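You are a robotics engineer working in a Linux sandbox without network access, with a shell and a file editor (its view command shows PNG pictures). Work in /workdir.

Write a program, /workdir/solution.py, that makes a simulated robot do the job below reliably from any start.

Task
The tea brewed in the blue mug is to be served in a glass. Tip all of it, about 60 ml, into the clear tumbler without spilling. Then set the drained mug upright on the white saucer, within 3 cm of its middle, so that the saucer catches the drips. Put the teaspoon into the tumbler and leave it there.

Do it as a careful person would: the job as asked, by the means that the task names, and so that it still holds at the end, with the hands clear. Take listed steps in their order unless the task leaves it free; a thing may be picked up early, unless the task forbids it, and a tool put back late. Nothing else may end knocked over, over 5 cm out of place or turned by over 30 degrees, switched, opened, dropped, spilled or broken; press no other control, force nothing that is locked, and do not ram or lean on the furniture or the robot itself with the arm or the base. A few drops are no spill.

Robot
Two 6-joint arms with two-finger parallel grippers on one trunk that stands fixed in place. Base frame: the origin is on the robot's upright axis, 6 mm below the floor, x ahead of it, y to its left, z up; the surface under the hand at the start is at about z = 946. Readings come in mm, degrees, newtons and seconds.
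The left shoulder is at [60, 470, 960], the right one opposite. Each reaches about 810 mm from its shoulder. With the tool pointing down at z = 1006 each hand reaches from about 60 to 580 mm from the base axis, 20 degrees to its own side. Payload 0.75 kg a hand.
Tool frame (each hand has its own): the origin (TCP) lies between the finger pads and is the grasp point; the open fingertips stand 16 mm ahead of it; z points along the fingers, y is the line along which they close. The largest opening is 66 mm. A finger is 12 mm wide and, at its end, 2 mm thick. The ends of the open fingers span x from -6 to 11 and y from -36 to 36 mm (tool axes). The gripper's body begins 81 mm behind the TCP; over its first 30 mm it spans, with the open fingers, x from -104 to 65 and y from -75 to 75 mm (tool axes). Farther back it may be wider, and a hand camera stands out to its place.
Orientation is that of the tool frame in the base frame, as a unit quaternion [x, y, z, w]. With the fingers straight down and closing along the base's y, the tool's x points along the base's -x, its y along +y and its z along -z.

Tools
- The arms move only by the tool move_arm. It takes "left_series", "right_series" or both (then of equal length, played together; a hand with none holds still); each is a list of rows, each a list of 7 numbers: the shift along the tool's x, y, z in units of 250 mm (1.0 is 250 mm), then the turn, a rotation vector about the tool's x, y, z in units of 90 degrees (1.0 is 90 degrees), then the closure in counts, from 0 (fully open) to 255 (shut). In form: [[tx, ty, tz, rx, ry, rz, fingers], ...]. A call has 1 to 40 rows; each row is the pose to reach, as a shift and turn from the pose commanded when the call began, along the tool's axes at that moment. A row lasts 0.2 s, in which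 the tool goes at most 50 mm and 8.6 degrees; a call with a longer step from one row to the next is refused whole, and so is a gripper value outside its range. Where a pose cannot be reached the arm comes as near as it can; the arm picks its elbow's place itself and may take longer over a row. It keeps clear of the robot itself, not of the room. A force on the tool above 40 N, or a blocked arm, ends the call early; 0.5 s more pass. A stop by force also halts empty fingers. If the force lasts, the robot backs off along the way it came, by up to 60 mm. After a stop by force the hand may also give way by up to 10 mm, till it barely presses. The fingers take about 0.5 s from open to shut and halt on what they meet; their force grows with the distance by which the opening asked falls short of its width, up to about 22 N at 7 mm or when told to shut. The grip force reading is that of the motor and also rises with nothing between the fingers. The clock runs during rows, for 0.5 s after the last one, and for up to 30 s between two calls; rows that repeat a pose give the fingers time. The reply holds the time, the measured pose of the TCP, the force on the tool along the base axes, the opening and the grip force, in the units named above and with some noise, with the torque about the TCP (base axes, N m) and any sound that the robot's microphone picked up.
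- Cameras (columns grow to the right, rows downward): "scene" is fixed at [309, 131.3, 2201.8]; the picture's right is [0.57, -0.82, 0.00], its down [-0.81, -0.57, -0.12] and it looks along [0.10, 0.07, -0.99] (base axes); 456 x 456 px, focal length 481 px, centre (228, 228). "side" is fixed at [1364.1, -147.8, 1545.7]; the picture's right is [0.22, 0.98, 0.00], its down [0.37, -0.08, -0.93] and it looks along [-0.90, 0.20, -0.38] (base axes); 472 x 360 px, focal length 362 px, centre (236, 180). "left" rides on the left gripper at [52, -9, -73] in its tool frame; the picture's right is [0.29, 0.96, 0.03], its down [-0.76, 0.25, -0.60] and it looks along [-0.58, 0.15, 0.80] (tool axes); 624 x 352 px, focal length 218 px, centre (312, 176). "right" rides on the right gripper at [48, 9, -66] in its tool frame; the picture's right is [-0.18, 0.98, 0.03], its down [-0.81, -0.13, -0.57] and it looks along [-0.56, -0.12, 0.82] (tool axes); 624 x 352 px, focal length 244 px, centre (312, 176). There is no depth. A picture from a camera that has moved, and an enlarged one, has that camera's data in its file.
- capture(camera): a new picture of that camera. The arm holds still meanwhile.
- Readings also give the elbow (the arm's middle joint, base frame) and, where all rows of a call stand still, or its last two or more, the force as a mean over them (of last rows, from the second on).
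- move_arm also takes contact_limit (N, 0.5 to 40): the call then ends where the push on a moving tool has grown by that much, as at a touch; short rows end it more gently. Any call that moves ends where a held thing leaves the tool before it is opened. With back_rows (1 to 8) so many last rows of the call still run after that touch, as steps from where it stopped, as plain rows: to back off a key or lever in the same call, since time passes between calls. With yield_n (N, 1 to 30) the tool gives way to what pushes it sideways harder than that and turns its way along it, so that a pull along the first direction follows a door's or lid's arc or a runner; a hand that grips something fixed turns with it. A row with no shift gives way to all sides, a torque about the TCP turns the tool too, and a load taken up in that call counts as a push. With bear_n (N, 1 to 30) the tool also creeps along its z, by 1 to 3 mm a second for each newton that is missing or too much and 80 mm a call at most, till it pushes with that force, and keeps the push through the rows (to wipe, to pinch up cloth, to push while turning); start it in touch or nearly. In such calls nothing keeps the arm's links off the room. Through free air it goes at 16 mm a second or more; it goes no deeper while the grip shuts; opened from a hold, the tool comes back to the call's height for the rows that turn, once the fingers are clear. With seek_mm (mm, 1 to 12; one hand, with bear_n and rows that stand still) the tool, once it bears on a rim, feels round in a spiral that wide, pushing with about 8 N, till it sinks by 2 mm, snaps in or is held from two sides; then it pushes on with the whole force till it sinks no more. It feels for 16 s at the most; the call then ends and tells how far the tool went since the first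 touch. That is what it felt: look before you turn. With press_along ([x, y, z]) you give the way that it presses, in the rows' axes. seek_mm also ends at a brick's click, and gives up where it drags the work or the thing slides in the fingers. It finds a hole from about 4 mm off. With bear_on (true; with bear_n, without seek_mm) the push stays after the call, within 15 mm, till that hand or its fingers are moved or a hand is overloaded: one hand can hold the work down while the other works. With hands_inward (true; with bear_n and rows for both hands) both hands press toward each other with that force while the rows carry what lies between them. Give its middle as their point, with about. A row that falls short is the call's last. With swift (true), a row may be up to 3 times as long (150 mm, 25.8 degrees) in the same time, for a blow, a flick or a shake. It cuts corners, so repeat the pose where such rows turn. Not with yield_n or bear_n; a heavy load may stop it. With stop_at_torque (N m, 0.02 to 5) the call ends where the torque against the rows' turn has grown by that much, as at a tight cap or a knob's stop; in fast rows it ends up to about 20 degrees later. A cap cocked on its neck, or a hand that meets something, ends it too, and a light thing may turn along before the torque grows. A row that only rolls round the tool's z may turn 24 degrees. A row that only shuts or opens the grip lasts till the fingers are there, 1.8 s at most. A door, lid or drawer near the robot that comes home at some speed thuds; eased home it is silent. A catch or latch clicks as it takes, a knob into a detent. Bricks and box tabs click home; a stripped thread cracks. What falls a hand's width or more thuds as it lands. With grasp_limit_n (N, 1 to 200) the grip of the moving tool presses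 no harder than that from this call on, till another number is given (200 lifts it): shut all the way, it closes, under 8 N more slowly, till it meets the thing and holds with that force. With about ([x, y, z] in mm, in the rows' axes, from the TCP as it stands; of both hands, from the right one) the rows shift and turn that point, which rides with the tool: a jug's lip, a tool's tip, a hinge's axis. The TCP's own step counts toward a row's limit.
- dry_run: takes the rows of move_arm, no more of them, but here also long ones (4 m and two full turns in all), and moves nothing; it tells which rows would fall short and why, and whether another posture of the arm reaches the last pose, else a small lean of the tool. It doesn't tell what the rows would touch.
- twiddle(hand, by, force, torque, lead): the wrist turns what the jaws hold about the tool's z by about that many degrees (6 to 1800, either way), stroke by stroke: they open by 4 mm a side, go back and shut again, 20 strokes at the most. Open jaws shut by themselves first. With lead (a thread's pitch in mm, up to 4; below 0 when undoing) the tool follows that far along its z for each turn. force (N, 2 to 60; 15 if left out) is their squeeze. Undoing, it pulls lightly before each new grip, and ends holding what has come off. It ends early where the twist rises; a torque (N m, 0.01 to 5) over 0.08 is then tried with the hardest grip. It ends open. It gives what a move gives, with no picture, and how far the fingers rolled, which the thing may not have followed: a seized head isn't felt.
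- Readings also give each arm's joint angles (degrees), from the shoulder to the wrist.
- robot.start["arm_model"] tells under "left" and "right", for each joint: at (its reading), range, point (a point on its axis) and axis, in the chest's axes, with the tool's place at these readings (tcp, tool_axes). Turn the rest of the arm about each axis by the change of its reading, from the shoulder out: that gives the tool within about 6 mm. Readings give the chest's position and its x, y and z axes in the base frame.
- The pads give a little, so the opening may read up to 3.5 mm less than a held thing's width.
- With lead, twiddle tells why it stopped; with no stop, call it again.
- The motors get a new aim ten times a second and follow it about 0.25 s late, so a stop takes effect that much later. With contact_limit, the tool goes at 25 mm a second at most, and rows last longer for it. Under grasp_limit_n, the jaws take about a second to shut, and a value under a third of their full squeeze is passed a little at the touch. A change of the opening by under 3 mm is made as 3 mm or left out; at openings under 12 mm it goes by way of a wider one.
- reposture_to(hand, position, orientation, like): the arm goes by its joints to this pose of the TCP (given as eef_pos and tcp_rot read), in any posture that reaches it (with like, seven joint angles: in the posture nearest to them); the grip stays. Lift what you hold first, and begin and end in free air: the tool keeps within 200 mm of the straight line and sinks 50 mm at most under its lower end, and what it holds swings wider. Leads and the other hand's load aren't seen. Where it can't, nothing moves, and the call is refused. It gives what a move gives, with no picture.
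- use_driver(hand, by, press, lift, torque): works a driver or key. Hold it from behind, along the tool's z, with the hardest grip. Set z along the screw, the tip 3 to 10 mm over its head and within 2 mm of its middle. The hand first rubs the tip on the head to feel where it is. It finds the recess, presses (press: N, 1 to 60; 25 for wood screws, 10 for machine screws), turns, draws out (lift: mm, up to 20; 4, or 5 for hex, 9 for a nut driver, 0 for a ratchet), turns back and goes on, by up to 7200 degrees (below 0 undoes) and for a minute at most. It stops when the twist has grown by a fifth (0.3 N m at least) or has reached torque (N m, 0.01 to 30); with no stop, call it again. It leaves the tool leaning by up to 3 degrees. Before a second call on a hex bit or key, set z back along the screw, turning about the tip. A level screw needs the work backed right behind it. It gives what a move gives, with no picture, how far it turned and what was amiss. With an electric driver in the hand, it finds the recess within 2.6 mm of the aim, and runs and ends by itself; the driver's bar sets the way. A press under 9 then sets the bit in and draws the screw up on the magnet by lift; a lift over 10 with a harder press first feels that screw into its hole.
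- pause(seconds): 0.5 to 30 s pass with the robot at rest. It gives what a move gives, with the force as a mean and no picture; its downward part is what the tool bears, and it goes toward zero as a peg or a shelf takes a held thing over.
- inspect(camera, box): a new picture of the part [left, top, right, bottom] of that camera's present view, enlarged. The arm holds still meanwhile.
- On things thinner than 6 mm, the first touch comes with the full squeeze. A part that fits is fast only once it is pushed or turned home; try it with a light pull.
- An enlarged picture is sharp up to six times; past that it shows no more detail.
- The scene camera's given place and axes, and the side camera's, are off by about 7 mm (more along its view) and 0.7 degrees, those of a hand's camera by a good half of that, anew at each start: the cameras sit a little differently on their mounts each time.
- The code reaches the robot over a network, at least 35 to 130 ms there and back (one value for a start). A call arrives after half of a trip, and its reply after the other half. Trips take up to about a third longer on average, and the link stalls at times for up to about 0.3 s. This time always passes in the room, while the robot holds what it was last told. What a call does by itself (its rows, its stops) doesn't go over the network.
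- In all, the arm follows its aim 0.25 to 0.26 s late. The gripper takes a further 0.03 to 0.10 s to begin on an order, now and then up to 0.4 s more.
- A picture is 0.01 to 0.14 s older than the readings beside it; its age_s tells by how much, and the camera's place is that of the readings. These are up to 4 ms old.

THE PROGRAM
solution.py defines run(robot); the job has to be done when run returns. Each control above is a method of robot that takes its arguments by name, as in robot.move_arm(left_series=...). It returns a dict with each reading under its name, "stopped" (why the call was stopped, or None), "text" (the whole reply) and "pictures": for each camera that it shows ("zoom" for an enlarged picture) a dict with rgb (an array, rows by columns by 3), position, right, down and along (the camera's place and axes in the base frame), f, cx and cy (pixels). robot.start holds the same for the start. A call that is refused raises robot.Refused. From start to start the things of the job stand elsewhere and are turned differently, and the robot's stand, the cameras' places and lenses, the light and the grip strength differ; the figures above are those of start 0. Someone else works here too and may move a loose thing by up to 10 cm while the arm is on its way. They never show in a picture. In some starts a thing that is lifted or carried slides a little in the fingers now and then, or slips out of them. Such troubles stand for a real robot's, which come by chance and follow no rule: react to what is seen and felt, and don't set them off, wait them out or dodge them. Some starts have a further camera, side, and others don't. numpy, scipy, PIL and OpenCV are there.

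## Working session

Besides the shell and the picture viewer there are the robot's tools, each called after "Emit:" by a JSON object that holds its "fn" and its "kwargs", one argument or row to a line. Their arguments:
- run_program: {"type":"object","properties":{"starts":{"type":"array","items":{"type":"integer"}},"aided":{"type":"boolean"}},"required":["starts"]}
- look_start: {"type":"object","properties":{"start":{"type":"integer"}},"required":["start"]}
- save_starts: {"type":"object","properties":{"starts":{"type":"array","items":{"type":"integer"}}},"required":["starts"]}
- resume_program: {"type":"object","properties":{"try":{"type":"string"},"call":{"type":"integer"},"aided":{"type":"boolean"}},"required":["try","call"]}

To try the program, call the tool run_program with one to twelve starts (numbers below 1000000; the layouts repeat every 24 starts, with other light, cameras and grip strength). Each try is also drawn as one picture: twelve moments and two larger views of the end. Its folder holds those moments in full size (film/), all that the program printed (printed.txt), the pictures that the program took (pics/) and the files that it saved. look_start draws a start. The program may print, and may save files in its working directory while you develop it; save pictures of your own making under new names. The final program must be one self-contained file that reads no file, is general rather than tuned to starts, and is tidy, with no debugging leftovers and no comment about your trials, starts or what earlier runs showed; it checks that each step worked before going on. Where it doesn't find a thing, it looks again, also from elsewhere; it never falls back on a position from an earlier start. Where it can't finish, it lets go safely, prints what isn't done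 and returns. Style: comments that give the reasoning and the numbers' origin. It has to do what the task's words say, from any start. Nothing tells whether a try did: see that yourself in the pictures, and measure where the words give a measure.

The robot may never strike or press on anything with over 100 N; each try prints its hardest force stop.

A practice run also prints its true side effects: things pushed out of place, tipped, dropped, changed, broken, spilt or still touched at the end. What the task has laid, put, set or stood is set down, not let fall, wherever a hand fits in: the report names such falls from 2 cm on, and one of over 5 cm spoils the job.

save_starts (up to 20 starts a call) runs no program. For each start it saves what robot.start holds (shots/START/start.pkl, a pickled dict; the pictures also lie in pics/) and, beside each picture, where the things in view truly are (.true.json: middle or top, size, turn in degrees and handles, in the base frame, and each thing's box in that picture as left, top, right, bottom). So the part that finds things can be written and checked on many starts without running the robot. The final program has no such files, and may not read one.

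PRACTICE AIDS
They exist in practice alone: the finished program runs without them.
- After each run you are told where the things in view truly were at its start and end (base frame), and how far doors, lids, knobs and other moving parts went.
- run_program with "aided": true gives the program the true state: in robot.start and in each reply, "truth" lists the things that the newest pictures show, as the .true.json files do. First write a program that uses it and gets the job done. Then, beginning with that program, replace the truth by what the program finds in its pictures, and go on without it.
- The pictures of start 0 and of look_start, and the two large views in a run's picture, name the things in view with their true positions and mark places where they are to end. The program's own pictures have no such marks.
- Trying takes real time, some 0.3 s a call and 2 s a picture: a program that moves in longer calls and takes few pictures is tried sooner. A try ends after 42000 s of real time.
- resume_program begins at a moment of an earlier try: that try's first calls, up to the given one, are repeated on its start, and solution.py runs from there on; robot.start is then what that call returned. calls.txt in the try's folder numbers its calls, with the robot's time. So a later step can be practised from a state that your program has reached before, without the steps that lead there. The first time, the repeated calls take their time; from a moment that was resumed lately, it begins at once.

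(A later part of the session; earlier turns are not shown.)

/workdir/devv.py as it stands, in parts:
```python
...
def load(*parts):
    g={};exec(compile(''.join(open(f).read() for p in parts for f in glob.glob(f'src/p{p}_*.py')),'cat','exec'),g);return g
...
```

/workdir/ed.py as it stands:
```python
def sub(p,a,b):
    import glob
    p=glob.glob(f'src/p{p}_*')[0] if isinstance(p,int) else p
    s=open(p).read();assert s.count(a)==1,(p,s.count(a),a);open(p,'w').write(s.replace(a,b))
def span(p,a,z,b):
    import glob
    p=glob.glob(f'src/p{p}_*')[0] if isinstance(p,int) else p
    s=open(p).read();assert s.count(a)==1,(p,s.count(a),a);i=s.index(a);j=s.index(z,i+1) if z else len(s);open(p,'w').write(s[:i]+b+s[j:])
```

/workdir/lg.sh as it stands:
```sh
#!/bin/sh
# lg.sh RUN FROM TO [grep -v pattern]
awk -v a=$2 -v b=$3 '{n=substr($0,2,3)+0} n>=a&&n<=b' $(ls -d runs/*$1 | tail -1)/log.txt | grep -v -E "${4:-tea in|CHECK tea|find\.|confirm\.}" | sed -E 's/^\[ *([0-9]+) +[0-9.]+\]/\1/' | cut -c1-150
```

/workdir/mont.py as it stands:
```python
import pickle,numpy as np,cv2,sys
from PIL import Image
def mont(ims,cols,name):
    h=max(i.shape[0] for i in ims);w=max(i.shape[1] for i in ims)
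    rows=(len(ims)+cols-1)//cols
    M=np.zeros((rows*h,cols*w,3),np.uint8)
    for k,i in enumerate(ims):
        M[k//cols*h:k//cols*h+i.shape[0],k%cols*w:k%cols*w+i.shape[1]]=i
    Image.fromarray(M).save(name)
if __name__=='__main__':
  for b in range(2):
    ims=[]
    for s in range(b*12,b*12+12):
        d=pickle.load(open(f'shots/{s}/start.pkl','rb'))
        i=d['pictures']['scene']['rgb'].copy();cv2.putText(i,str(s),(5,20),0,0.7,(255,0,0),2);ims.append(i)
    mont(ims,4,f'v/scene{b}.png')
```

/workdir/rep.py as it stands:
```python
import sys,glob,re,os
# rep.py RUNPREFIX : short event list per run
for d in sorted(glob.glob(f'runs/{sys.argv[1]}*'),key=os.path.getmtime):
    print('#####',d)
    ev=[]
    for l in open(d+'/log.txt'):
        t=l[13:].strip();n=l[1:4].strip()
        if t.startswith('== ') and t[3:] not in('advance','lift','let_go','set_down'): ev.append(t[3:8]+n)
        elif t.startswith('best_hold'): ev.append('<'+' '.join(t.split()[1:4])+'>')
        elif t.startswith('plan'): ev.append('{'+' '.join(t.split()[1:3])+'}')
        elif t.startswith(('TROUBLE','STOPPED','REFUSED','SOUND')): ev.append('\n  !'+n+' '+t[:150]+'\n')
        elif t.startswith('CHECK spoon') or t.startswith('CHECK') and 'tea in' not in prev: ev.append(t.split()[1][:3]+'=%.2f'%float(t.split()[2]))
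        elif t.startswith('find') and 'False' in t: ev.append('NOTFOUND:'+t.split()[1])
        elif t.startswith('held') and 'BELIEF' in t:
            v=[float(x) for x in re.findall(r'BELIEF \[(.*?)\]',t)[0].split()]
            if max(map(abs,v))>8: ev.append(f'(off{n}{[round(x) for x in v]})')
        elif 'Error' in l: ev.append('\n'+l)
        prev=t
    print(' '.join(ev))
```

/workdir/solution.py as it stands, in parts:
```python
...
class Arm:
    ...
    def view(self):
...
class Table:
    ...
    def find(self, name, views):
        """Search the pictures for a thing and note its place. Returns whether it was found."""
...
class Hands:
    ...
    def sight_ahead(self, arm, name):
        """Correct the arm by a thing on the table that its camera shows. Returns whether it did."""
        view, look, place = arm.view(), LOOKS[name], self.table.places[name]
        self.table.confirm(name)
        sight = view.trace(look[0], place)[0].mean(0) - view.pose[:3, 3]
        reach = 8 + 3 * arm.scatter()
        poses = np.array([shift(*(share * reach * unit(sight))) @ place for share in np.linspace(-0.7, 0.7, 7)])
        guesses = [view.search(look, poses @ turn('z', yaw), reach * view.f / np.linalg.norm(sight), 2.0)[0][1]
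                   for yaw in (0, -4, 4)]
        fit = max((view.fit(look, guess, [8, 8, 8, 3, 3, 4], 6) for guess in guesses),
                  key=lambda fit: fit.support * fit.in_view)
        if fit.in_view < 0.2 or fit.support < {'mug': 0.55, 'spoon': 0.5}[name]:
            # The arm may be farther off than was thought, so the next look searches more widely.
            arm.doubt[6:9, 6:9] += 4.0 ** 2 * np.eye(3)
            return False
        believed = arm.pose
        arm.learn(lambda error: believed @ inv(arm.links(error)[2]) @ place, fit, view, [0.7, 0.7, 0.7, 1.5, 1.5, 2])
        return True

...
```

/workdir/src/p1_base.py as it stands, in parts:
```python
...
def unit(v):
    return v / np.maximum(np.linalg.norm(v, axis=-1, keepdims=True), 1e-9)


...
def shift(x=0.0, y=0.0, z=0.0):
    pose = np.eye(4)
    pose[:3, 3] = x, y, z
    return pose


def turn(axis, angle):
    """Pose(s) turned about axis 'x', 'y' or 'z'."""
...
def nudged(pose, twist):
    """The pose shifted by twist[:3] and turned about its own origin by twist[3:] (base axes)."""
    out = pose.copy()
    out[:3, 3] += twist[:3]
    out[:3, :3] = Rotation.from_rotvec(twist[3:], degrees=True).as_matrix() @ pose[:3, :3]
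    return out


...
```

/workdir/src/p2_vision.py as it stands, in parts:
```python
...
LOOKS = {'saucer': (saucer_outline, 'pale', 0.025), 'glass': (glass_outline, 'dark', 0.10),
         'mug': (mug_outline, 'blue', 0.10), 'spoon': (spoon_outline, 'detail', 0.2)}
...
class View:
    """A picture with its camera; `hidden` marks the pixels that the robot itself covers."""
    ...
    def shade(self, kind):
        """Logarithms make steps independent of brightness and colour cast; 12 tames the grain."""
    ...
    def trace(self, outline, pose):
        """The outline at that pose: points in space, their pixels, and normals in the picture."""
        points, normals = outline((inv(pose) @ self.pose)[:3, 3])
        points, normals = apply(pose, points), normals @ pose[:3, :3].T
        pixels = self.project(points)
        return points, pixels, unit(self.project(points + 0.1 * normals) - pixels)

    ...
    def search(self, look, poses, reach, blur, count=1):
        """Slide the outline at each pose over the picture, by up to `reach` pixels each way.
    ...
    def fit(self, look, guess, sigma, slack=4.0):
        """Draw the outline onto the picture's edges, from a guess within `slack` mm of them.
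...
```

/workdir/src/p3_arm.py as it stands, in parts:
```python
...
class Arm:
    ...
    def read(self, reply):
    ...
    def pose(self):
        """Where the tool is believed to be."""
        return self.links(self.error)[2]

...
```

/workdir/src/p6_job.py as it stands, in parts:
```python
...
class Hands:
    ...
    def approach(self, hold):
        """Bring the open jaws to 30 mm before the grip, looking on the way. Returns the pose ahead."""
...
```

```bash
cd /workdir && cat t15.py; nproc; cat > t20.py <<'EOF'
# offline: mug hand views under large random errors
import glob,re,pickle,sys,time
exec(open('src/p1_base.py').read()+open('src/p2_vision.py').read())
from multiprocessing import Pool
cv2.setNumThreads(1)
look=LOOKS['mug']
def cases():
    for d in sorted(glob.glob('runs/035_*')+glob.glob('runs/027_*')+glob.glob('runs/026_*')):
        L=open(d+'/log.txt').read().splitlines();k=0;seen=set()
        for l in L:
            if '== take' in l: k=0
            m=re.search(r'fit (\d+) approach.sight_ahead v([\d.]+) s([\d.]+) blue',l)
            if m and m.group(1) not in seen:
                seen.add(m.group(1));k+=1
                if k<=2 and float(m.group(2))>.25: yield d,int(m.group(1))
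def loc(v,P,reach,blur,nd,yaws=(0,-4,4),span=.7):
    sight=v.trace(look[0],P)[0].mean(0)-v.pose[:3,3]
    poses=np.array([shift(*(d*unit(sight)))@P for d in np.linspace(-span,span,nd)*reach])
    G=[v.search(look,poses@turn('z',y),reach*v.f/np.linalg.norm(sight),blur)[0][1] for y in yaws]
    return max((v.fit(look,g,[8,8,8,3,3,4],6) for g in G),key=lambda f:f.support*f.in_view)
def loc2(v,P,reach,blur):
    sight=v.trace(look[0],P)[0].mean(0)-v.pose[:3,3]
    G=[v.search(look,shift(*(d*unit(sight)))@P@turn('z',(0,-4,4)),reach*v.f/np.linalg.norm(sight),blur)[0][1] for d in np.linspace(-.7,.7,7)*reach]
    return max((v.fit(look,g,[8,8,8,3,3,4],6) for g in G),key=lambda f:f.support*f.in_view)
def one(c):
    d,n=c;h=pickle.load(open(f'{d}/h{n:03d}.pkl','rb'));v=View(h['rgb'],h['pose'],h['f'],h['centre']);v.hidden=h['hidden']
    sh=v.shade('blue');v.shade=lambda k:sh
    P=loc2(v,h['places']['mug'],50,2.).pose
    rng=np.random.default_rng(n+len(d));Q=nudged(P@shift(z=50),rng.normal(size=6)*[12,12,12,2.5,2.5,2.5])@shift(z=-50)
    return c,[f.support for f in (loc(v,Q,50,2.,7),loc(v,Q,50,3.,7),loc(v,Q,50,2.,13),loc2(v,Q,50,2.),loc2(v,Q,50,3.))]
R=Pool(4).map(one,list(cases()))
S=np.array([r[1] for r in R]);print(len(S),(S<.55).sum(0),(S<S.max(1,keepdims=True)-.12).sum(0),S.mean(0).round(3))
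for c,s in R:
    if min(s)<.55: print(c,np.round(s,2))
EOF
time python3 t20.py
```

```text
from devv import *
import re
G=load(1,2,3,4);globals().update(G)
def cases(prefixes):
    out=[]
    for d in sorted(sum([glob.glob(f'runs/{a}*') for a in prefixes],[])):
        for l in open(d+'/log.txt'):
            m=re.search(r'fit (\d+) approach.sight_ahead v([\d.]+) s([\d.]+) detail',l)
            if m: out.append((d,int(m[1]),float(m[2]),float(m[3])))
    return out
def get(d,n):
    h=pickle.load(open(f'{d}/h{n-1:03d}.pkl','rb'));v=View(h['rgb'],h['pose'],h['f'],h['centre']);v.hidden=h['hidden'];return v,h['places']['spoon']
if __name__=='__main__':
    C=cases(['022','023','025','026','027']);print(len(C),np.percentile([c[3] for c in C],[2,5,10,25,50,75]))
    ims=[]
    for d,n,vv,s in [c for c in sorted(C,key=lambda c:c[3]) if c[3]>.15][:24:2]:
        v,P=get(d,n);c=v.trace(spoon_outline,P)[1].mean(0);u=int(np.clip(c[0]-90,0,624-180))
        b=v.shade('brown');b=np.median(b[v.hidden==0])-b
        row=[v.rgb,np.dstack([v.shade('detail')*255]*3),np.dstack([np.clip(60+b*500,0,255)]*3)]
        im=np.ascontiguousarray(np.hstack([r[:260,u:u+180] for r in row]).astype('u1'));cv2.putText(im,f'{d[5:]} {n} {s}',(2,250),0,.5,(0,255,0),1);ims.append(im)
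    mont(ims,3,'v/a.png')
2multiprocessing.pool.RemoteTraceback: 
"""
Traceback (most recent call last):
  File "/workdir/t20.py", line 26, in one
    d,n=c;h=pickle.load(open(f'{d}/h{n:03d}.pkl','rb'));v=View(h['rgb'],h['pose'],h['f'],h['centre']);v.hidden=h['hidden']
                        ~~~~^^^^^^^^^^^^^^^^^^^^^^^^^^
FileNotFoundError: [Errno 2] No such file or directory: 'runs/026_start0/h007.pkl'
"""

The above exception was the direct cause of the following exception:

Traceback (most recent call last):
  File "/workdir/t20.py", line 31, in <module>
    R=Pool(4).map(one,list(cases()))
FileNotFoundError: [Errno 2] No such file or directory: 'runs/026_start0/h007.pkl'

real	0m0.400s
user	0m0.444s
sys	0m0.077s
```

```bash
cd /workdir && sed -i "s/h{n:03d}/h{n-1:03d}/; s/Pool(4)/Pool(2)/" t20.py && export OMP_NUM_THREADS=1 OPENBLAS_NUM_THREADS=1 && time python3 t20.py
```

```text
106 [26 25 25 23 24] [3 4 4 0 0] [0.688 0.69  0.689 0.7   0.703]
('runs/026_start0', 7) [0.45 0.44 0.45 0.42 0.44]
('runs/026_start0', 22) [0.53 0.53 0.53 0.53 0.53]
('runs/026_start1', 22) [0.54 0.59 0.56 0.6  0.59]
('runs/026_start11', 7) [0.54 0.45 0.45 0.58 0.51]
('runs/026_start12', 7) [0.5  0.58 0.48 0.5  0.58]
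('runs/026_start12', 22) [0.49 0.51 0.47 0.49 0.51]
('runs/026_start14', 7) [0.42 0.41 0.42 0.42 0.45]
('runs/026_start15', 7) [0.48 0.46 0.48 0.48 0.46]
('runs/027_start17', 7) [0.06 0.08 0.12 0.1  0.12]
('runs/027_start17', 22) [0.11 0.06 0.11 0.15 0.16]
('runs/027_start18', 7) [0.41 0.52 0.41 0.51 0.53]
('runs/027_start19', 7) [0.56 0.16 0.63 0.6  0.62]
('runs/027_start21', 22) [0.52 0.52 0.52 0.52 0.52]
('runs/027_start44', 22) [0.31 0.33 0.31 0.37 0.36]
('runs/035_start25', 22) [0.33 0.35 0.33 0.35 0.33]
('runs/035_start31', 7) [0.24 0.24 0.26 0.28 0.28]
('runs/035_start36', 7) [0.54 0.52 0.54 0.54 0.55]
('runs/035_start36', 45) [0.17 0.16 0.19 0.17 0.16]
('runs/035_start40', 7) [0.04 0.06 0.02 0.04 0.07]
('runs/035_start42', 7) [0.53 0.54 0.55 0.53 0.52]
('runs/035_start44', 45) [0.38 0.42 0.37 0.39 0.42]
('runs/035_start44', 60) [0.34 0.36 0.34 0.34 0.35]
('runs/035_start47', 7) [0.51 0.53 0.51 0.67 0.68]
('runs/035_start60', 7) [0.47 0.47 0.47 0.47 0.51]
('runs/035_start60', 22) [0.42 0.42 0.42 0.44 0.42]
('runs/035_start60', 31) [0.54 0.53 0.54 0.5  0.53]
('runs/035_start60', 46) [0.53 0.53 0.53 0.53 0.53]
('runs/035_start68', 22) [0.56 0.59 0.56 0.57 0.54]
real	0m47.524s
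user	1m27.380s
sys	0m2.122s
```

```bash
cd /workdir && export OMP_NUM_THREADS=1 OPENBLAS_NUM_THREADS=1 && sed "s/LOOKS\['mug'\]/LOOKS['spoon']/; s/ blue',l/ detail',l/; s/shade('blue')/shade('detail')/; s/\['places'\]\['mug'\]/['places']['spoon']/; s/k<=2 and/k<=4 and/; s/shift(z=50)/shift(z=5)/; s/shift(z=-50)/shift(z=-5)/; s/\[12,12,12,2.5,2.5,2.5\]/[7,7,7,2,2,2]/; s/,50,/,35,/g; s/loc(v,Q,35,3.,7),loc(v,Q,35,2.,13)/loc3(v,Q,35,2.)/" t20.py > t21.py && python3 - <<'EOF'
s=open('/workdir/t21.py').read()
s=s.replace("def one(c):","""def loc3(v,P,reach,blur):
    sight=v.trace(look[0],P)[0].mean(0)-v.pose[:3,3]
    G=[v.search(look,[shift(*(d*unit(sight)))@P@turn('z',y)],reach*v.f/np.linalg.norm(sight),blur)[0][1] for d in np.linspace(-.7,.7,7)*reach for y in (0,-4,4)]
    return max((v.fit(look,g,[8,8,8,3,3,4],6) for g in G),key=lambda f:f.support*f.in_view)
def one(c):""")
open('/workdir/t21.py','w').write(s)
EOF
time python3 t21.py
```

```text
200 [5 2 2 4] [10  1  1  4] [0.838 0.862 0.857 0.854]
('runs/026_start0', 53) [0.53 0.77 0.77 0.76]
('runs/026_start6', 38) [0.34 0.35 0.33 0.33]
('runs/027_start17', 63) [0.53 0.57 0.56 0.53]
('runs/027_start19', 53) [0.38 0.52 0.46 0.56]
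('runs/027_start23', 48) [0.5  0.69 0.69 0.6 ]
('runs/035_start31', 40) [0.81 0.81 0.81 0.31]
('runs/035_start31', 60) [0.64 0.64 0.64 0.51]
real	1m7.911s
user	2m12.463s
sys	0m1.663s
```

```bash
cd /workdir && PYTHONPATH=. python3 - <<'EOF'
from ed import *
span(6,"        poses = np.array([shift(*(share * reach * unit(sight)))","        if fit.in_view < 0.2 or",'''        fits = []
        # The distance sets the size in the picture, which sliding the outline about cannot find.
        for farther in reach * np.linspace(-0.7, 0.7, 7):
            poses = shift(*(farther * unit(sight))) @ place @ turn('z', (0, -4, 4))
            guess = view.search(look, poses, reach * view.f / np.linalg.norm(sight), 2.0)[0][1]
            fits.append(view.fit(look, guess, [8, 8, 8, 3, 3, 4], 6))
        fit = max(fits, key=lambda fit: fit.support * fit.in_view)
''')
EOF
./build.sh dev; python3 -c "import ast;ast.parse(open('solution.py').read())"; cat build.sh
```

```text
1893 solution.py
#!/bin/sh
cd /workdir; cat src/p[1-9]_*.py > solution.py
[ "$1" = dev ] && cat devhook.py >> solution.py
python3 -c "import ast;ast.parse(open('/workdir/solution.py').read())"; wc -l solution.py
```

Emit:
{"fn": "run_program", "kwargs": {
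  "starts": [96,97,98,99,100,101,102,103,104,105,106,107],
  "aided": true
}}

```text
start 96: the program ran to its end; ended at 187 s after 164 calls; force stops 0; side effects: none; picture: runs/036_start96/film.png
truly, at the start (base frame, mm): blue mug middle [664.0, 326.0, 993.0], turned -98.0 degrees; tumbler middle [542.0, 256.0, 992.0], turned 122.0 degrees; saucer middle [340.0, 102.0, 956.0], turned -80.0 degrees; teaspoon middle [582.0, 553.0, 953.0], turned -98.0 degrees; bamboo trivet middle [413.0, -156.0, 950.0], turned -112.0 degrees
truly, at the end (base frame, mm): blue mug middle [337.0, 84.0, 999.0], turned -111.0 degrees; tumbler middle [542.0, 256.0, 992.0], turned 122.0 degrees; saucer middle [340.0, 102.0, 956.0], turned -80.0 degrees; teaspoon middle [554.0, 261.0, 1014.0], turned 179.0 degrees; bamboo trivet middle [413.0, -156.0, 950.0], turned -112.0 degrees
truly, parts that move: near cable flap turns from 0 (shut) to 100 (open) degrees: -0 at the start, -0 to -0 on the way, -0 at the end; far cable flap turns from 0 (shut) to 100 (open) degrees: -0 at the start, -0 to -0 on the way, -0 at the end
Done.
clock 186.3 calls 164

start 97: the program ran to its end; ended at 189 s after 168 calls; force stops 0; side effects: none; picture: runs/036_start97/film.png
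truly, at the start (base frame, mm): blue mug middle [544.0, -25.0, 979.0], turned -78.0 degrees; tumbler middle [537.0, 158.0, 978.0], turned 82.0 degrees; saucer middle [358.0, -39.0, 942.0], turned 72.0 degrees; teaspoon middle [517.0, 267.0, 939.0], turned -131.0 degrees; bamboo trivet middle [412.0, -430.0, 936.0], turned -69.0 degrees; milk jug middle [601.0, 636.0, 982.0], turned 132.0 degrees
truly, at the end (base frame, mm): blue mug middle [342.0, -50.0, 986.0], turned -123.0 degrees; tumbler middle [537.0, 158.0, 978.0], turned 82.0 degrees; saucer middle [358.0, -39.0, 942.0], turned 73.0 degrees; teaspoon middle [550.0, 161.0, 1000.0], turned 168.0 degrees; bamboo trivet middle [412.0, -430.0, 936.0], turned -69.0 degrees
truly, parts that move: near cable flap turns from 0 (shut) to 100 (open) degrees: -0 at the start, -0 to -0 on the way, -0 at the end; far cable flap turns from 0 (shut) to 100 (open) degrees: -0 at the start, -0 to -0 on the way, -0 at the end
Done.
clock 188.9 calls 168

start 98: the program ran to its end; ended at 232 s after 201 calls; force stops 0; side effects: none; picture: runs/036_start98/film.png
truly, at the start (base frame, mm): blue mug middle [721.0, -164.0, 989.0], turned -91.0 degrees; tumbler middle [469.0, 118.0, 988.0], turned 150.0 degrees; saucer middle [582.0, -173.0, 952.0], turned -177.0 degrees; teaspoon middle [535.0, 309.0, 949.0], turned -180.0 degrees; bamboo trivet middle [428.0, -533.0, 946.0], turned -137.0 degrees
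truly, at the end (base frame, mm): blue mug middle [576.0, -189.0, 995.0], turned -109.0 degrees; tumbler middle [469.0, 118.0, 988.0], turned 150.0 degrees; saucer middle [582.0, -173.0, 952.0], turned -177.0 degrees; teaspoon middle [482.0, 116.0, 1009.0], turned -171.0 degrees; bamboo trivet middle [428.0, -533.0, 946.0], turned -137.0 degrees
truly, parts that move: near cable flap turns from 0 (shut) to 100 (open) degrees: -0 at the start, -0 to -0 on the way, -0 at the end; far cable flap turns from 0 (shut) to 100 (open) degrees: -0 at the start, -0 to -0 on the way, -0 at the end
Trouble: the left hand does not see the spoon where it should be
Done.
clock 231.5 calls 201

start 99: the program ran to its end; ended at 219 s after 201 calls; force stops 0; side effects: none; picture: runs/036_start99/film.png
truly, at the start (base frame, mm): blue mug middle [598.0, 223.0, 993.0], turned -79.0 degrees; tumbler middle [585.0, 419.0, 992.0], turned 170.0 degrees; saucer middle [442.0, 167.0, 956.0], turned 92.0 degrees; teaspoon middle [569.0, 626.0, 953.0], turned 167.0 degrees; bamboo trivet middle [529.0, -150.0, 950.0], turned -40.0 degrees
truly, at the end (base frame, mm): blue mug middle [449.0, 146.0, 999.0], turned -79.0 degrees; tumbler middle [585.0, 419.0, 992.0], turned 170.0 degrees; saucer middle [442.0, 167.0, 956.0], turned 92.0 degrees; teaspoon middle [594.0, 409.0, 1014.0], turned 160.0 degrees; bamboo trivet middle [529.0, -150.0, 950.0], turned -40.0 degrees
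truly, parts that move: near cable flap turns from 0 (shut) to 100 (open) degrees: -0 at the start, -0 to -0 on the way, -0 at the end; far cable flap turns from 0 (shut) to 100 (open) degrees: -0 at the start, -0 to -0 on the way, -0 at the end
Trouble: the spoon is no longer where it was
Done.
clock 218.4 calls 201

start 100: the program ran to its end; ended at 167 s after 144 calls; force stops 0; side effects: none; picture: runs/036_start100/film.png
truly, at the start (base frame, mm): blue mug middle [671.0, 583.0, 994.0], turned -58.0 degrees; tumbler middle [492.0, 705.0, 993.0], turned 11.0 degrees; saucer middle [569.0, 471.0, 957.0], turned 127.0 degrees; teaspoon middle [343.0, 845.0, 954.0], turned -82.0 degrees
truly, at the end (base frame, mm): blue mug middle [580.0, 455.0, 1000.0], turned -60.0 degrees; tumbler middle [492.0, 705.0, 993.0], turned 11.0 degrees; saucer middle [569.0, 471.0, 957.0], turned 127.0 degrees; teaspoon middle [496.0, 717.0, 1014.0], turned -100.0 degrees
truly, parts that move: near cable flap turns from 0 (shut) to 100 (open) degrees: -0 at the start, -0 to -0 on the way, -0 at the end; far cable flap turns from 0 (shut) to 100 (open) degrees: -0 at the start, -0 to -0 on the way, -0 at the end
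Trouble: the spoon is no longer where it was
Done.
clock 165.8 calls 144

start 101: the program ran to its end; ended at 226 s after 197 calls; force stops 0; side effects: none; picture: runs/036_start101/film.png
truly, at the start (base frame, mm): blue mug middle [570.0, -159.0, 979.0], turned -81.0 degrees; tumbler middle [478.0, 63.0, 978.0], turned -84.0 degrees; saucer middle [348.0, -276.0, 942.0], turned 61.0 degrees; teaspoon middle [587.0, 241.0, 939.0], turned -168.0 degrees; bamboo trivet middle [469.0, -488.0, 936.0], turned -56.0 degrees; milk jug middle [652.0, 490.0, 982.0], turned 77.0 degrees
truly, at the end (base frame, mm): blue mug middle [338.0, -291.0, 985.0], turned -99.0 degrees; tumbler middle [478.0, 63.0, 978.0], turned -84.0 degrees; saucer middle [347.0, -276.0, 942.0], turned 60.0 degrees; teaspoon middle [489.0, 57.0, 999.0], turned 161.0 degrees; bamboo trivet middle [469.0, -488.0, 936.0], turned -56.0 degrees; milk jug middle [652.0, 490.0, 982.0], turned 77.0 degrees
truly, parts that move: near cable flap turns from 0 (shut) to 100 (open) degrees: -0 at the start, -0 to -0 on the way, -0 at the end; far cable flap turns from 0 (shut) to 100 (open) degrees: -0 at the start, -0 to -0 on the way, -0 at the end
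Trouble: the spoon is no longer where it was
Done.
clock 225.0 calls 197

start 102: the program ran to its end; ended at 279 s after 247 calls; force stops 0; side effects: none; picture: runs/036_start102/film.png
truly, at the start (base frame, mm): blue mug middle [665.0, -438.0, 981.0], turned -92.0 degrees; tumbler middle [492.0, -361.0, 979.0], turned 13.0 degrees; saucer middle [392.0, -550.0, 943.0], turned 10.0 degrees; teaspoon middle [374.0, -224.0, 941.0], turned -172.0 degrees; milk jug middle [646.0, 307.0, 983.0], turned 123.0 degrees
truly, at the end (base frame, mm): blue mug middle [395.0, -575.0, 987.0], turned -75.0 degrees; tumbler middle [492.0, -361.0, 979.0], turned 13.0 degrees; saucer middle [392.0, -550.0, 943.0], turned 10.0 degrees; teaspoon middle [502.0, -369.0, 1001.0], turned 147.0 degrees; milk jug middle [646.0, 307.0, 983.0], turned 123.0 degrees
truly, parts that move: near cable flap turns from 0 (shut) to 100 (open) degrees: -0 at the start, -0 to -0 on the way, -0 at the end; far cable flap turns from 0 (shut) to 100 (open) degrees: -0 at the start, -0 to -0 on the way, -0 at the end
Done.
clock 279.3 calls 247

start 103: the program ran to its end; ended at 213 s after 179 calls; force stops 0; side effects: none; picture: runs/036_start103/film.png
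truly, at the start (base frame, mm): blue mug middle [613.0, -10.0, 980.0], turned -94.0 degrees; tumbler middle [477.0, 93.0, 979.0], turned 96.0 degrees; saucer middle [490.0, -40.0, 943.0], turned -17.0 degrees; teaspoon middle [518.0, 240.0, 940.0], turned 141.0 degrees; bamboo trivet middle [469.0, -358.0, 937.0], turned -118.0 degrees
truly, at the end (base frame, mm): blue mug middle [490.0, -59.0, 987.0], turned -89.0 degrees; tumbler middle [477.0, 93.0, 979.0], turned 96.0 degrees; saucer middle [490.0, -40.0, 943.0], turned -17.0 degrees; teaspoon middle [480.0, 80.0, 1000.0], turned 100.0 degrees; bamboo trivet middle [469.0, -358.0, 937.0], turned -118.0 degrees
truly, parts that move: near cable flap turns from 0 (shut) to 100 (open) degrees: -0 at the start, -0 to -0 on the way, -0 at the end; far cable flap turns from 0 (shut) to 100 (open) degrees: -0 at the start, -0 to -0 on the way, -0 at the end
Done.
clock 212.0 calls 179

start 104: the program ran to its end; ended at 144 s after 126 calls; force stops 0; side effects: none; picture: runs/036_start104/film.png
truly, at the start (base frame, mm): blue mug middle [639.0, -29.0, 984.0], turned -105.0 degrees; tumbler middle [523.0, 36.0, 983.0], turned 124.0 degrees; saucer middle [529.0, -292.0, 947.0], turned -76.0 degrees; teaspoon middle [428.0, 158.0, 944.0], turned -179.0 degrees; bamboo trivet middle [494.0, -536.0, 940.0], turned -108.0 degrees; milk jug middle [680.0, 528.0, 987.0], turned 79.0 degrees
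truly, at the end (base frame, mm): blue mug middle [515.0, -310.0, 990.0], turned -110.0 degrees; tumbler middle [523.0, 35.0, 983.0], turned 124.0 degrees; saucer middle [529.0, -292.0, 947.0], turned -76.0 degrees; teaspoon middle [535.0, 32.0, 1004.0], turned 165.0 degrees; bamboo trivet middle [494.0, -536.0, 940.0], turned -108.0 degrees; milk jug middle [680.0, 528.0, 987.0], turned 79.0 degrees
truly, parts that move: near cable flap turns from 0 (shut) to 100 (open) degrees: -0 at the start, -0 to -0 on the way, -0 at the end; far cable flap turns from 0 (shut) to 100 (open) degrees: -0 at the start, -0 to -0 on the way, -0 at the end
Done.
clock 143.1 calls 126

start 105: the program ran to its end; ended at 207 s after 172 calls; force stops 0; side effects: none; picture: runs/036_start105/film.png
truly, at the start (base frame, mm): blue mug middle [663.0, -91.0, 980.0], turned -77.0 degrees; tumbler middle [515.0, 117.0, 979.0], turned 51.0 degrees; saucer middle [454.0, -138.0, 943.0], turned 112.0 degrees; teaspoon middle [490.0, 289.0, 940.0], turned 136.0 degrees; bamboo trivet middle [514.0, -480.0, 937.0], turned -75.0 degrees; milk jug middle [610.0, 585.0, 983.0], turned 152.0 degrees
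truly, at the end (base frame, mm): blue mug middle [432.0, -137.0, 986.0], turned 169.0 degrees; tumbler middle [515.0, 117.0, 979.0], turned 51.0 degrees; saucer middle [454.0, -138.0, 943.0], turned 112.0 degrees; teaspoon middle [522.0, 107.0, 1000.0], turned 124.0 degrees; bamboo trivet middle [514.0, -480.0, 937.0], turned -75.0 degrees; milk jug middle [610.0, 585.0, 983.0], turned 152.0 degrees
truly, parts that move: near cable flap turns from 0 (shut) to 100 (open) degrees: -0 at the start, -0 to -0 on the way, -0 at the end; far cable flap turns from 0 (shut) to 100 (open) degrees: -0 at the start, -0 to -0 on the way, -0 at the end
Done.
clock 206.1 calls 172

start 106: the program ran to its end; ended at 207 s after 175 calls; force stops 0; side effects: none; picture: runs/036_start106/film.png
truly, at the start (base frame, mm): blue mug middle [670.0, -340.0, 989.0], turned -98.0 degrees; tumbler middle [483.0, -170.0, 987.0], turned -164.0 degrees; saucer middle [436.0, -419.0, 951.0], turned 15.0 degrees; teaspoon middle [508.0, -41.0, 948.0], turned 116.0 degrees; bamboo trivet middle [404.0, -761.0, 945.0], turned -85.0 degrees
truly, at the end (base frame, mm): blue mug middle [444.0, -435.0, 995.0], turned -68.0 degrees; tumbler middle [483.0, -170.0, 987.0], turned -164.0 degrees; saucer middle [436.0, -418.0, 951.0], turned 15.0 degrees; teaspoon middle [496.0, -172.0, 1009.0], turned 163.0 degrees; bamboo trivet middle [404.0, -761.0, 945.0], turned -85.0 degrees
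truly, parts that move: near cable flap turns from 0 (shut) to 100 (open) degrees: -0 at the start, -0 to -0 on the way, -0 at the end; far cable flap turns from 0 (shut) to 100 (open) degrees: -0 at the start, -0 to -0 on the way, -0 at the end
Done.
clock 205.9 calls 175

start 107: the program ran to its end; ended at 160 s after 146 calls; force stops 0; side effects: none; picture: runs/036_start107/film.png
truly, at the start (base frame, mm): blue mug middle [705.0, 166.0, 995.0], turned -109.0 degrees; tumbler middle [703.0, 302.0, 994.0], turned 30.0 degrees; saucer middle [382.0, 52.0, 958.0], turned -124.0 degrees; teaspoon middle [625.0, 491.0, 955.0], turned -53.0 degrees; bamboo trivet middle [448.0, -263.0, 952.0], turned -133.0 degrees
truly, at the end (base frame, mm): blue mug middle [380.0, 40.0, 1001.0], turned -95.0 degrees; tumbler middle [703.0, 302.0, 994.0], turned 30.0 degrees; saucer middle [382.0, 52.0, 958.0], turned -123.0 degrees; teaspoon middle [716.0, 301.0, 1015.0], turned -179.0 degrees; bamboo trivet middle [448.0, -263.0, 952.0], turned -133.0 degrees
truly, parts that move: near cable flap turns from 0 (shut) to 100 (open) degrees: -0 at the start, -0 to -0 on the way, -0 at the end; far cable flap turns from 0 (shut) to 100 (open) degrees: -0 at the start, -0 to -0 on the way, -0 at the end
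Trouble: the spoon is no longer where it was
Done.
clock 159.1 calls 146
```

```bash
cd /workdir && python3 rep.py 036 | cut -c1-420; python3 gl2.py 036; cat gl2.py
```

```text
##### runs/036_start107
surve0 <1.96 left 1> take6 {0.72 1.0} pour30 tea=0.22 {1.16 0.0} stand46 surve66 <2.61 left 1> take72 
  !83 TROUBLE in confirm the spoon is no longer where it was
 surve87 spo=0.07 <2.45 left 1> take93 {1.61 1.0} put_i125 surve141 spo=0.60 leave146
##### runs/036_start100
surve0 <2.07 left 1> take6 (off26[6, 10, 2]) {0.53 1.0} pour29 tea=0.32 {0.43 1.0} stand45 surve66 <3.21 left 1> <1.5 left 1> take72 
  !83 TROUBLE in confirm the spoon is no longer where it was
 surve87 spo=0.07 <3.69 left 1> <1.63 left 1> take93 {3.21 1.0} {1.59 1.0} put_i123 surve139 spo=0.73 leave144
##### runs/036_start104
surve0 <2.06 right 1> take6 (off29[10, 2, 1]) {1.39 1.0} pour32 tea=0.26 {4.62 0.0} {3.77 0.5} stand48 surve66 <3.48 left 1> <1.62 left 1> take72 {3.25 1.0} {1.59 1.0} (off105[-9, -3, 3]) put_i105 (off106[-10, -3, 4]) surve121 spo=0.60 leave126
##### runs/036_start105
surve0 <inf None> <3.09 right 1> take6 (off26[11, 2, -2]) (off27[12, 4, -2]) {inf 1.0} {1.77 0.5} put_a28 surve47 <2.05 left 1> take53 (off74[18, 4, 1]) {1.96 1.0} pour77 tea=0.27 {2.09 1.0} stand93 surve115 <3.17 left 1> <1.26 left 1> take121 {3.17 1.0} {1.26 1.0} put_i151 (off154[-3, 8, 1]) (off156[-4, 8, 0]) (off158[-5, 8, 0]) surve167 spo=0.60 leave172
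##### runs/036_start97
surve0 <inf None> <4.08 right 1> take6 {inf 1.0} {10.83 0.5} put_a27 (off28[6, 8, 0]) surve46 <2.02 left 1> take52 (off74[11, 9, 0]) {3.68 1.0} {2.83 0.0} pour77 tea=0.31 {5.63 0.0} {5.1 0.0} stand93 surve111 <2.01 left 1> take117 {0.98 1.0} put_i147 surve163 spo=0.63 leave168
##### runs/036_start99
surve0 <2.55 left 1> take6 (off28[18, 6, -3]) {0.58 1.0} pour31 tea=0.23 {0.34 1.0} stand47 surve68 <4.89 left 1> <1.37 left 1> take74 {8.04 1.0} {1.41 1.0} put_a105 surve120 spo=0.07 <1.13 left 1> take126 
  !137 TROUBLE in confirm the spoon is no longer where it was
 surve141 spo=0.07 <1.89 left 1> take147 {1.23 1.0} (off180[1, 10, -8]) put_i180 (off181[0, 9, -8]) (off183[0, 9, -8]) (off185[0, 10, -8]) (off187[0, 10, -8]) (off189[-1, 8, -8]) surve196 spo=0.57 leave201
##### runs/036_start106
surve0 <1.8 right 1> take6 (off26[10, 2, 2]) {0.6 1.0} pour29 tea=0.28 {0.43 0.5} stand45 surve66 <inf None> <2.14 left 1> take72 {inf 1.0} {1.39 1.0} put_a101 surve117 spo=0.03 <1.15 right 1> take123 {0.97 1.0} put_i154 surve170 spo=0.63 leave175
##### runs/036_start103
surve0 <5.4 right 1> <4.85 right 1> take6 (off28[14, -2, -1]) (off29[16, 0, 1]) {1.28 1.0} pour32 tea=0.25 {0.52 1.0} stand48 surve68 <8.06 left 1> <1.44 left 1> take74 {inf 1.0} {1.28 1.0} put_a105 surve122 spo=0.03 <1.08 left 1> take128 {0.88 1.0} put_i158 surve174 spo=0.57 leave179
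##### runs/036_start98
surve0 <6.08 right 1> <5.6 right 1> take6 (off26[8, 1, -1]) (off27[9, 1, 0]) {2.75 1.0} pour30 tea=0.22 {0.75 1.0} stand46 surve66 <5.17 left 1> <1.43 left 1> take72 
  !86 TROUBLE in take the left hand does not see the spoon where it should be
 surve90 spo=0.03 <10.04 left 1> <1.6 left 1> take96 {inf 1.0} {1.29 1.0} put_a126 surve143 spo=0.03 <1.14 left 1> take149 {0.94 1.0} put_i180 surve196 spo=0.63 leave201
##### runs/036_start101
surve0 <1.87 right 1> take6 (off26[10, 0, 0]) {1.91 1.0} pour29 tea=0.29 {2.54 0.0} stand45 surve66 <13.64 left 1> <1.58 left 1> take72 
  !83 TROUBLE in confirm the spoon is no longer where it was
 surve87 spo=0.20 <7.72 left 1> <1.75 left 1> take93 {inf 1.0} {1.24 1.0} put_a123 surve139 spo=0.23 <1.24 left 1> take145 {0.95 1.0} put_i176 surve192 spo=0.63 leave197
##### runs/036_start96
surve0 <inf None> <3.04 left 1> take6 (off26[24, 8, -8]) {inf 1.0} {0.98 1.0} put_a27 surve42 <0.78 left 1> take48 {1.26 1.0} pour71 tea=0.26 {0.96 0.0} stand87 surve108 <2.49 left 1> take114 {1.46 1.0} put_i143 surve159 spo=0.40 leave164
##### runs/036_start102
surve0 <1.09 right 1> take6 {8.5 1.0} {1.62 0.0} put_a27 surve44 <0.67 right 1> take50 {7.8 1.0} {1.69 0.0} put_a71 surve86 <1.45 right -1> take92 (off112[6, 10, -1]) {1.53 1.0} (off115[6, 10, 3]) pour115 (off116[4, 10, 4]) tea=0.36 {4.59 0.0} {4.49 0.0} stand131 surve149 NOTFOUND:saucer <3.21 right 1> <1.28 right 1> take175 {3.17 1.0} {1.25 1.0} put_i206 surve222 NOTFOUND:saucer spo=0.50 leave247
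# gl2.py RUN : glass zoom after the pour only
import sys,glob,re,cv2,numpy as np
from mont import mont
ims=[]
for d in sorted(sum([glob.glob(f'runs/{a}*') for a in sys.argv[1:]],[])):
    L=open(d+'/log.txt').read().split('\n');poured=False
    for i,l in enumerate(L):
        if '== pour' in l: poured=True
        if 'find glass (' in l and poured:
            n=int(re.findall(r'fit (\d+)',L[i-1])[0])
            im=cv2.resize(cv2.imread(f'{d}/f{n:03d}.jpg')[...,::-1],(380,380),interpolation=cv2.INTER_AREA);cv2.putText(im,d[5:],(2,370),0,.5,(255,255,255),1);ims.append(im);break
mont(ims,4,'v/a.png')
```

View /workdir/v/a.png

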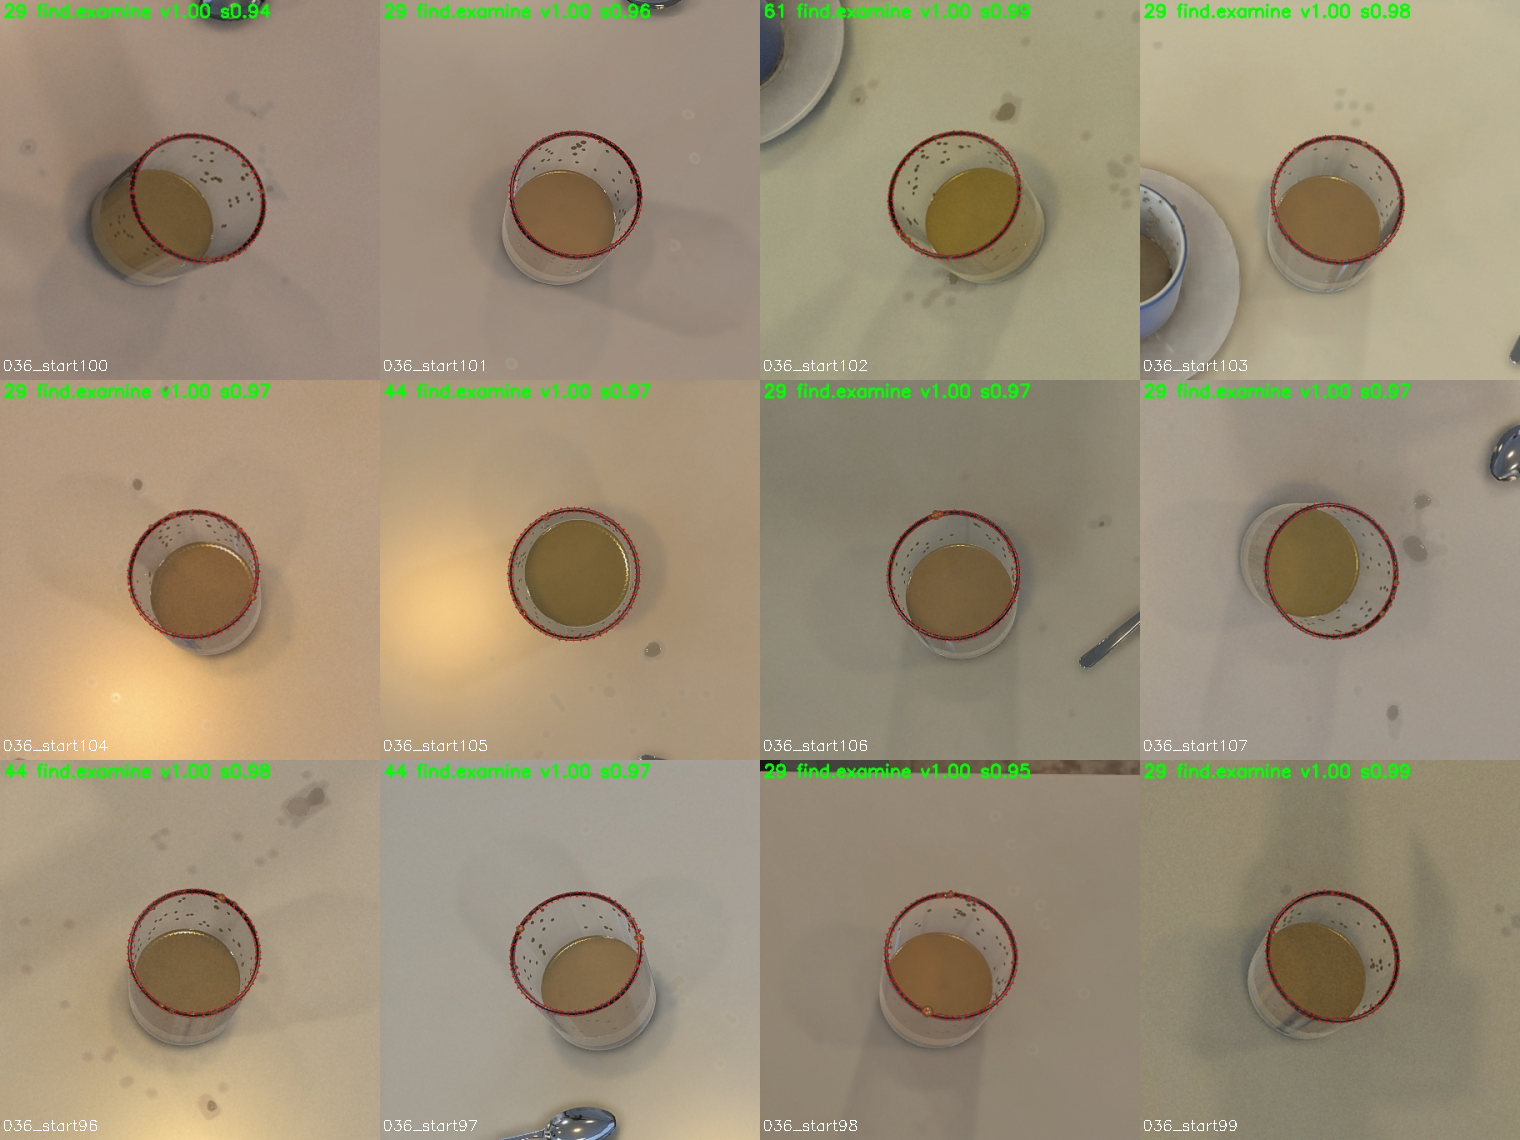

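```bash
cd /workdir && ./lg.sh 036_start102 0 30 | grep -v 'move\|approach' | cut -c1-170 | head -40;  ./lg.sh 036_start102 145 176 | grep -v 'move' | cut -c1-170 | head -50; ./lg.sh 036_start102 222 247 | grep  'fit\|find' | cut -c1-170 | head -50; ls runs/036_start102/pics | head -20;  ls runs/036_start102/pics | wc -l
```

```text
0    TRUTH blue mug [665, -438, 981] -92 0 [933, 1028] [[663, -492, 989]]
0    TRUTH tumbler [492, -361, 979] 13 0 [933, 1025] 
0    TRUTH saucer [392, -550, 943] 10 0 [933, 953] 
0    TRUTH teaspoon [374, -224, 941] -172 0 [933, 948] [[393, -221, 940]]
0 == survey
2 find saucer ('[390.8 -552.8 940.0]', '0', 'above', '-10.8')
3 find glass ('[491.8 -363.9 940.0]', '0.0', 'above', '-10.4')
5 find mug ('[662.7 -424.6 940.0]', '-92.7', 'above', '-10.7')
6 find spoon ('[375.4 -228.3 940.0]', '-172.0', 'above', '1.3')
6 level 10.7 {'saucer': '[387.5 -557.6]', 'glass': '[489.3 -367.2]', 'mug': '[661.9 -428.5]', 'spoon': '[372.0 -230.2]'}
6 == advance
6 best_hold 1.09 right 1 mug p[69 8 44] z[-0.17 0.87 -0.46] x[-0.3 -0.48 -0.82] serves=True
6 HOLD right 1 mug p[69 8 44] z[-0.17 0.87 -0.46] x[-0.3 -0.48 -0.82] serves=True
6 == take
7  swing r at [598 -518 1178] off [0.4 0.9 -1.9 0.1 0.2 0.5] q [-16 5 82 45 45 -30]
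10   learn right d [-6.6 -7.7 5.5 -2.5 -0.1 1.2] res [8.2 -2.0 -4.1 -1.9 -2.3 -3.4] slip  sc 4.7
13   learn right d [1.5 -0.4 -0.5 -0.5 -0.5 0.1] res [-0.4 0 -0.1 0.1 1.1 -0.4] slip  sc 2.6
14  open 24.0 24.2
17   learn right d [-0.7 -0.3 -0.9 -0.2 0 -0.2] res [-0.3 0.4 0.1 0.7 0.3 1.5] slip  sc 2.0
20   learn right d [0.2 -0.3 0.2 -0.1 -0.1 -0.1] res [-0.5 0.3 0.1 0.6 0.4 1.4] slip  sc 1.7
23    TRUTH blue mug [666, -440, 981] -89 0 [933, 1029] [[667, -493, 989]]
24    TRUTH blue mug [665, -440, 983] -86 5 [930, 1035] [[669, -493, 989]]
24  open 0.0 8.2
25 == lift
26    TRUTH blue mug [662, -441, 1030] -82 5 [978, 1082] [[670, -494, 1037]]
26   held mug [660 -502.9 1043.9] tilt 1.6 yaw -82.2 TRUE-BELIEF [7.3 2.6 0.1]
27   fit 14 lift.sight_mug v1.00 s0.90 blue [0.4 0.9 2.6 1.4 2.2 -0.8]
27   learn right d [2.2 -1.4 -0.5 0.8 0.3 -0.7] res [0 -0.3 -1.1 0.1 -0.1 0.8] slip [-0.4 0 1.2 2.2 5.3 2.0] sc 5.4
27   held mug [664.5 -504.0 1044.0] tilt 5.0 yaw -83.9 TRUE-BELIEF [2.7 3.8 0.0]
27 plan 8.5 1.0 (3, '[452 -431 1122]')
27 plan 1.62 0.0 (1, '[580 -560 940]')
27 == put_aside
28    TRUTH blue mug [590, -570, 1027] -89 5 [976, 1077] [[591, -624, 1034]]
28   held mug [584.1 -633.8 1040.0] tilt 1.2 yaw -89.8 TRUE-BELIEF [4.1 3.5 1.0]
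29    TRUTH blue mug [589, -571, 1027] -89 5 [976, 1078] [[591, -624, 1034]]
29   fit 15 put_aside.sight_mug v1.00 s0.92 blue [1.0 1.7 1.7 -0.3 1.4 -1.3]
29   learn right d [0.5 -0.3 0.5 0.1 -0.1 0] res [0 0.1 0.2 -0.1 -0.1 0.3] slip [-0.6 0 1.3 1.8 5.1 1.8] sc 5.4
29   held mug [584.7 -634.2 1040.5] tilt 1.2 yaw -89.8 TRUE-BELIEF [3.5 3.9 0.5]
29 == set_down
30    TRUTH blue mug [589, -571, 994] -89 5 [944, 1045] [[590, -625, 1002]]
145  open 0.0 0.0
148  open 66.0 65.9
149  swing r at [267 -324 1231] off [3.2 1.8 -2.5 -0.1 0.2 0.1] q [37 -11 69 1 122 44]
149 == survey
153 find saucer False
154 find glass ('[489.3 -367.2 940.0]', '0.0', 'above', '-0.2')
156 find mug ('[385.8 -564.1 946.0]', '-75.8', 'above', '-1.1')
157 find spoon ('[371.7 -230.3 940.0]', '-172.2', 'above', '8.0')
173 find saucer ('[387.5 -557.7 940.0]', '0', 'above', '2.1')
174  swing l at [298 470 1158] off [-2.1 0.5 0.9 -0.1 0.1 0.1] q [0 -20 91 0 109 0]
175  swing r at [263 -326 1235] off [-0.7 -1.2 2.1 0.4 -0.6 -0.3] q [37 -12 69 1 122 45]
175 == advance
175 best_hold 3.21 right 1 spoon p[-26 0 16] z[0 0 -1.0] x[1.0 0 0.0] serves=True
175 best_hold 1.28 right 1 spoon p[-26 0 16] z[0 0 -1.0] x[1.0 0 0.0] serves=True
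175 HOLD right 1 spoon p[-26 0 16] z[0 0 -1.0] x[1.0 0 0.0] serves=True
175 == take
176  swing r at [335 -272 1178] off [-0.5 -0.5 -1.8 -0.4 0.6 -0.1] q [37 1 67 1 112 37]
226 find saucer False
227 find glass ('[489.3 -367.2 940.0]', '0.0', 'above', '-0.5')
229 find mug ('[385.8 -564.0 946.0]', '-75.8', 'above', '-0.8')
245 find saucer ('[387.4 -557.7 940.0]', '0', 'above', '2.8')
000_left.json
000_left.png
000_right.json
000_right.png
000_scene.json
000_scene.png
000_side.json
000_side.png
001_scene.json
001_scene.png
002_zoom.json
002_zoom.png
003_zoom.json
003_zoom.png
004_zoom.json
004_zoom.png
005_zoom.json
005_zoom.png
006_zoom.json
006_zoom.png
244
```

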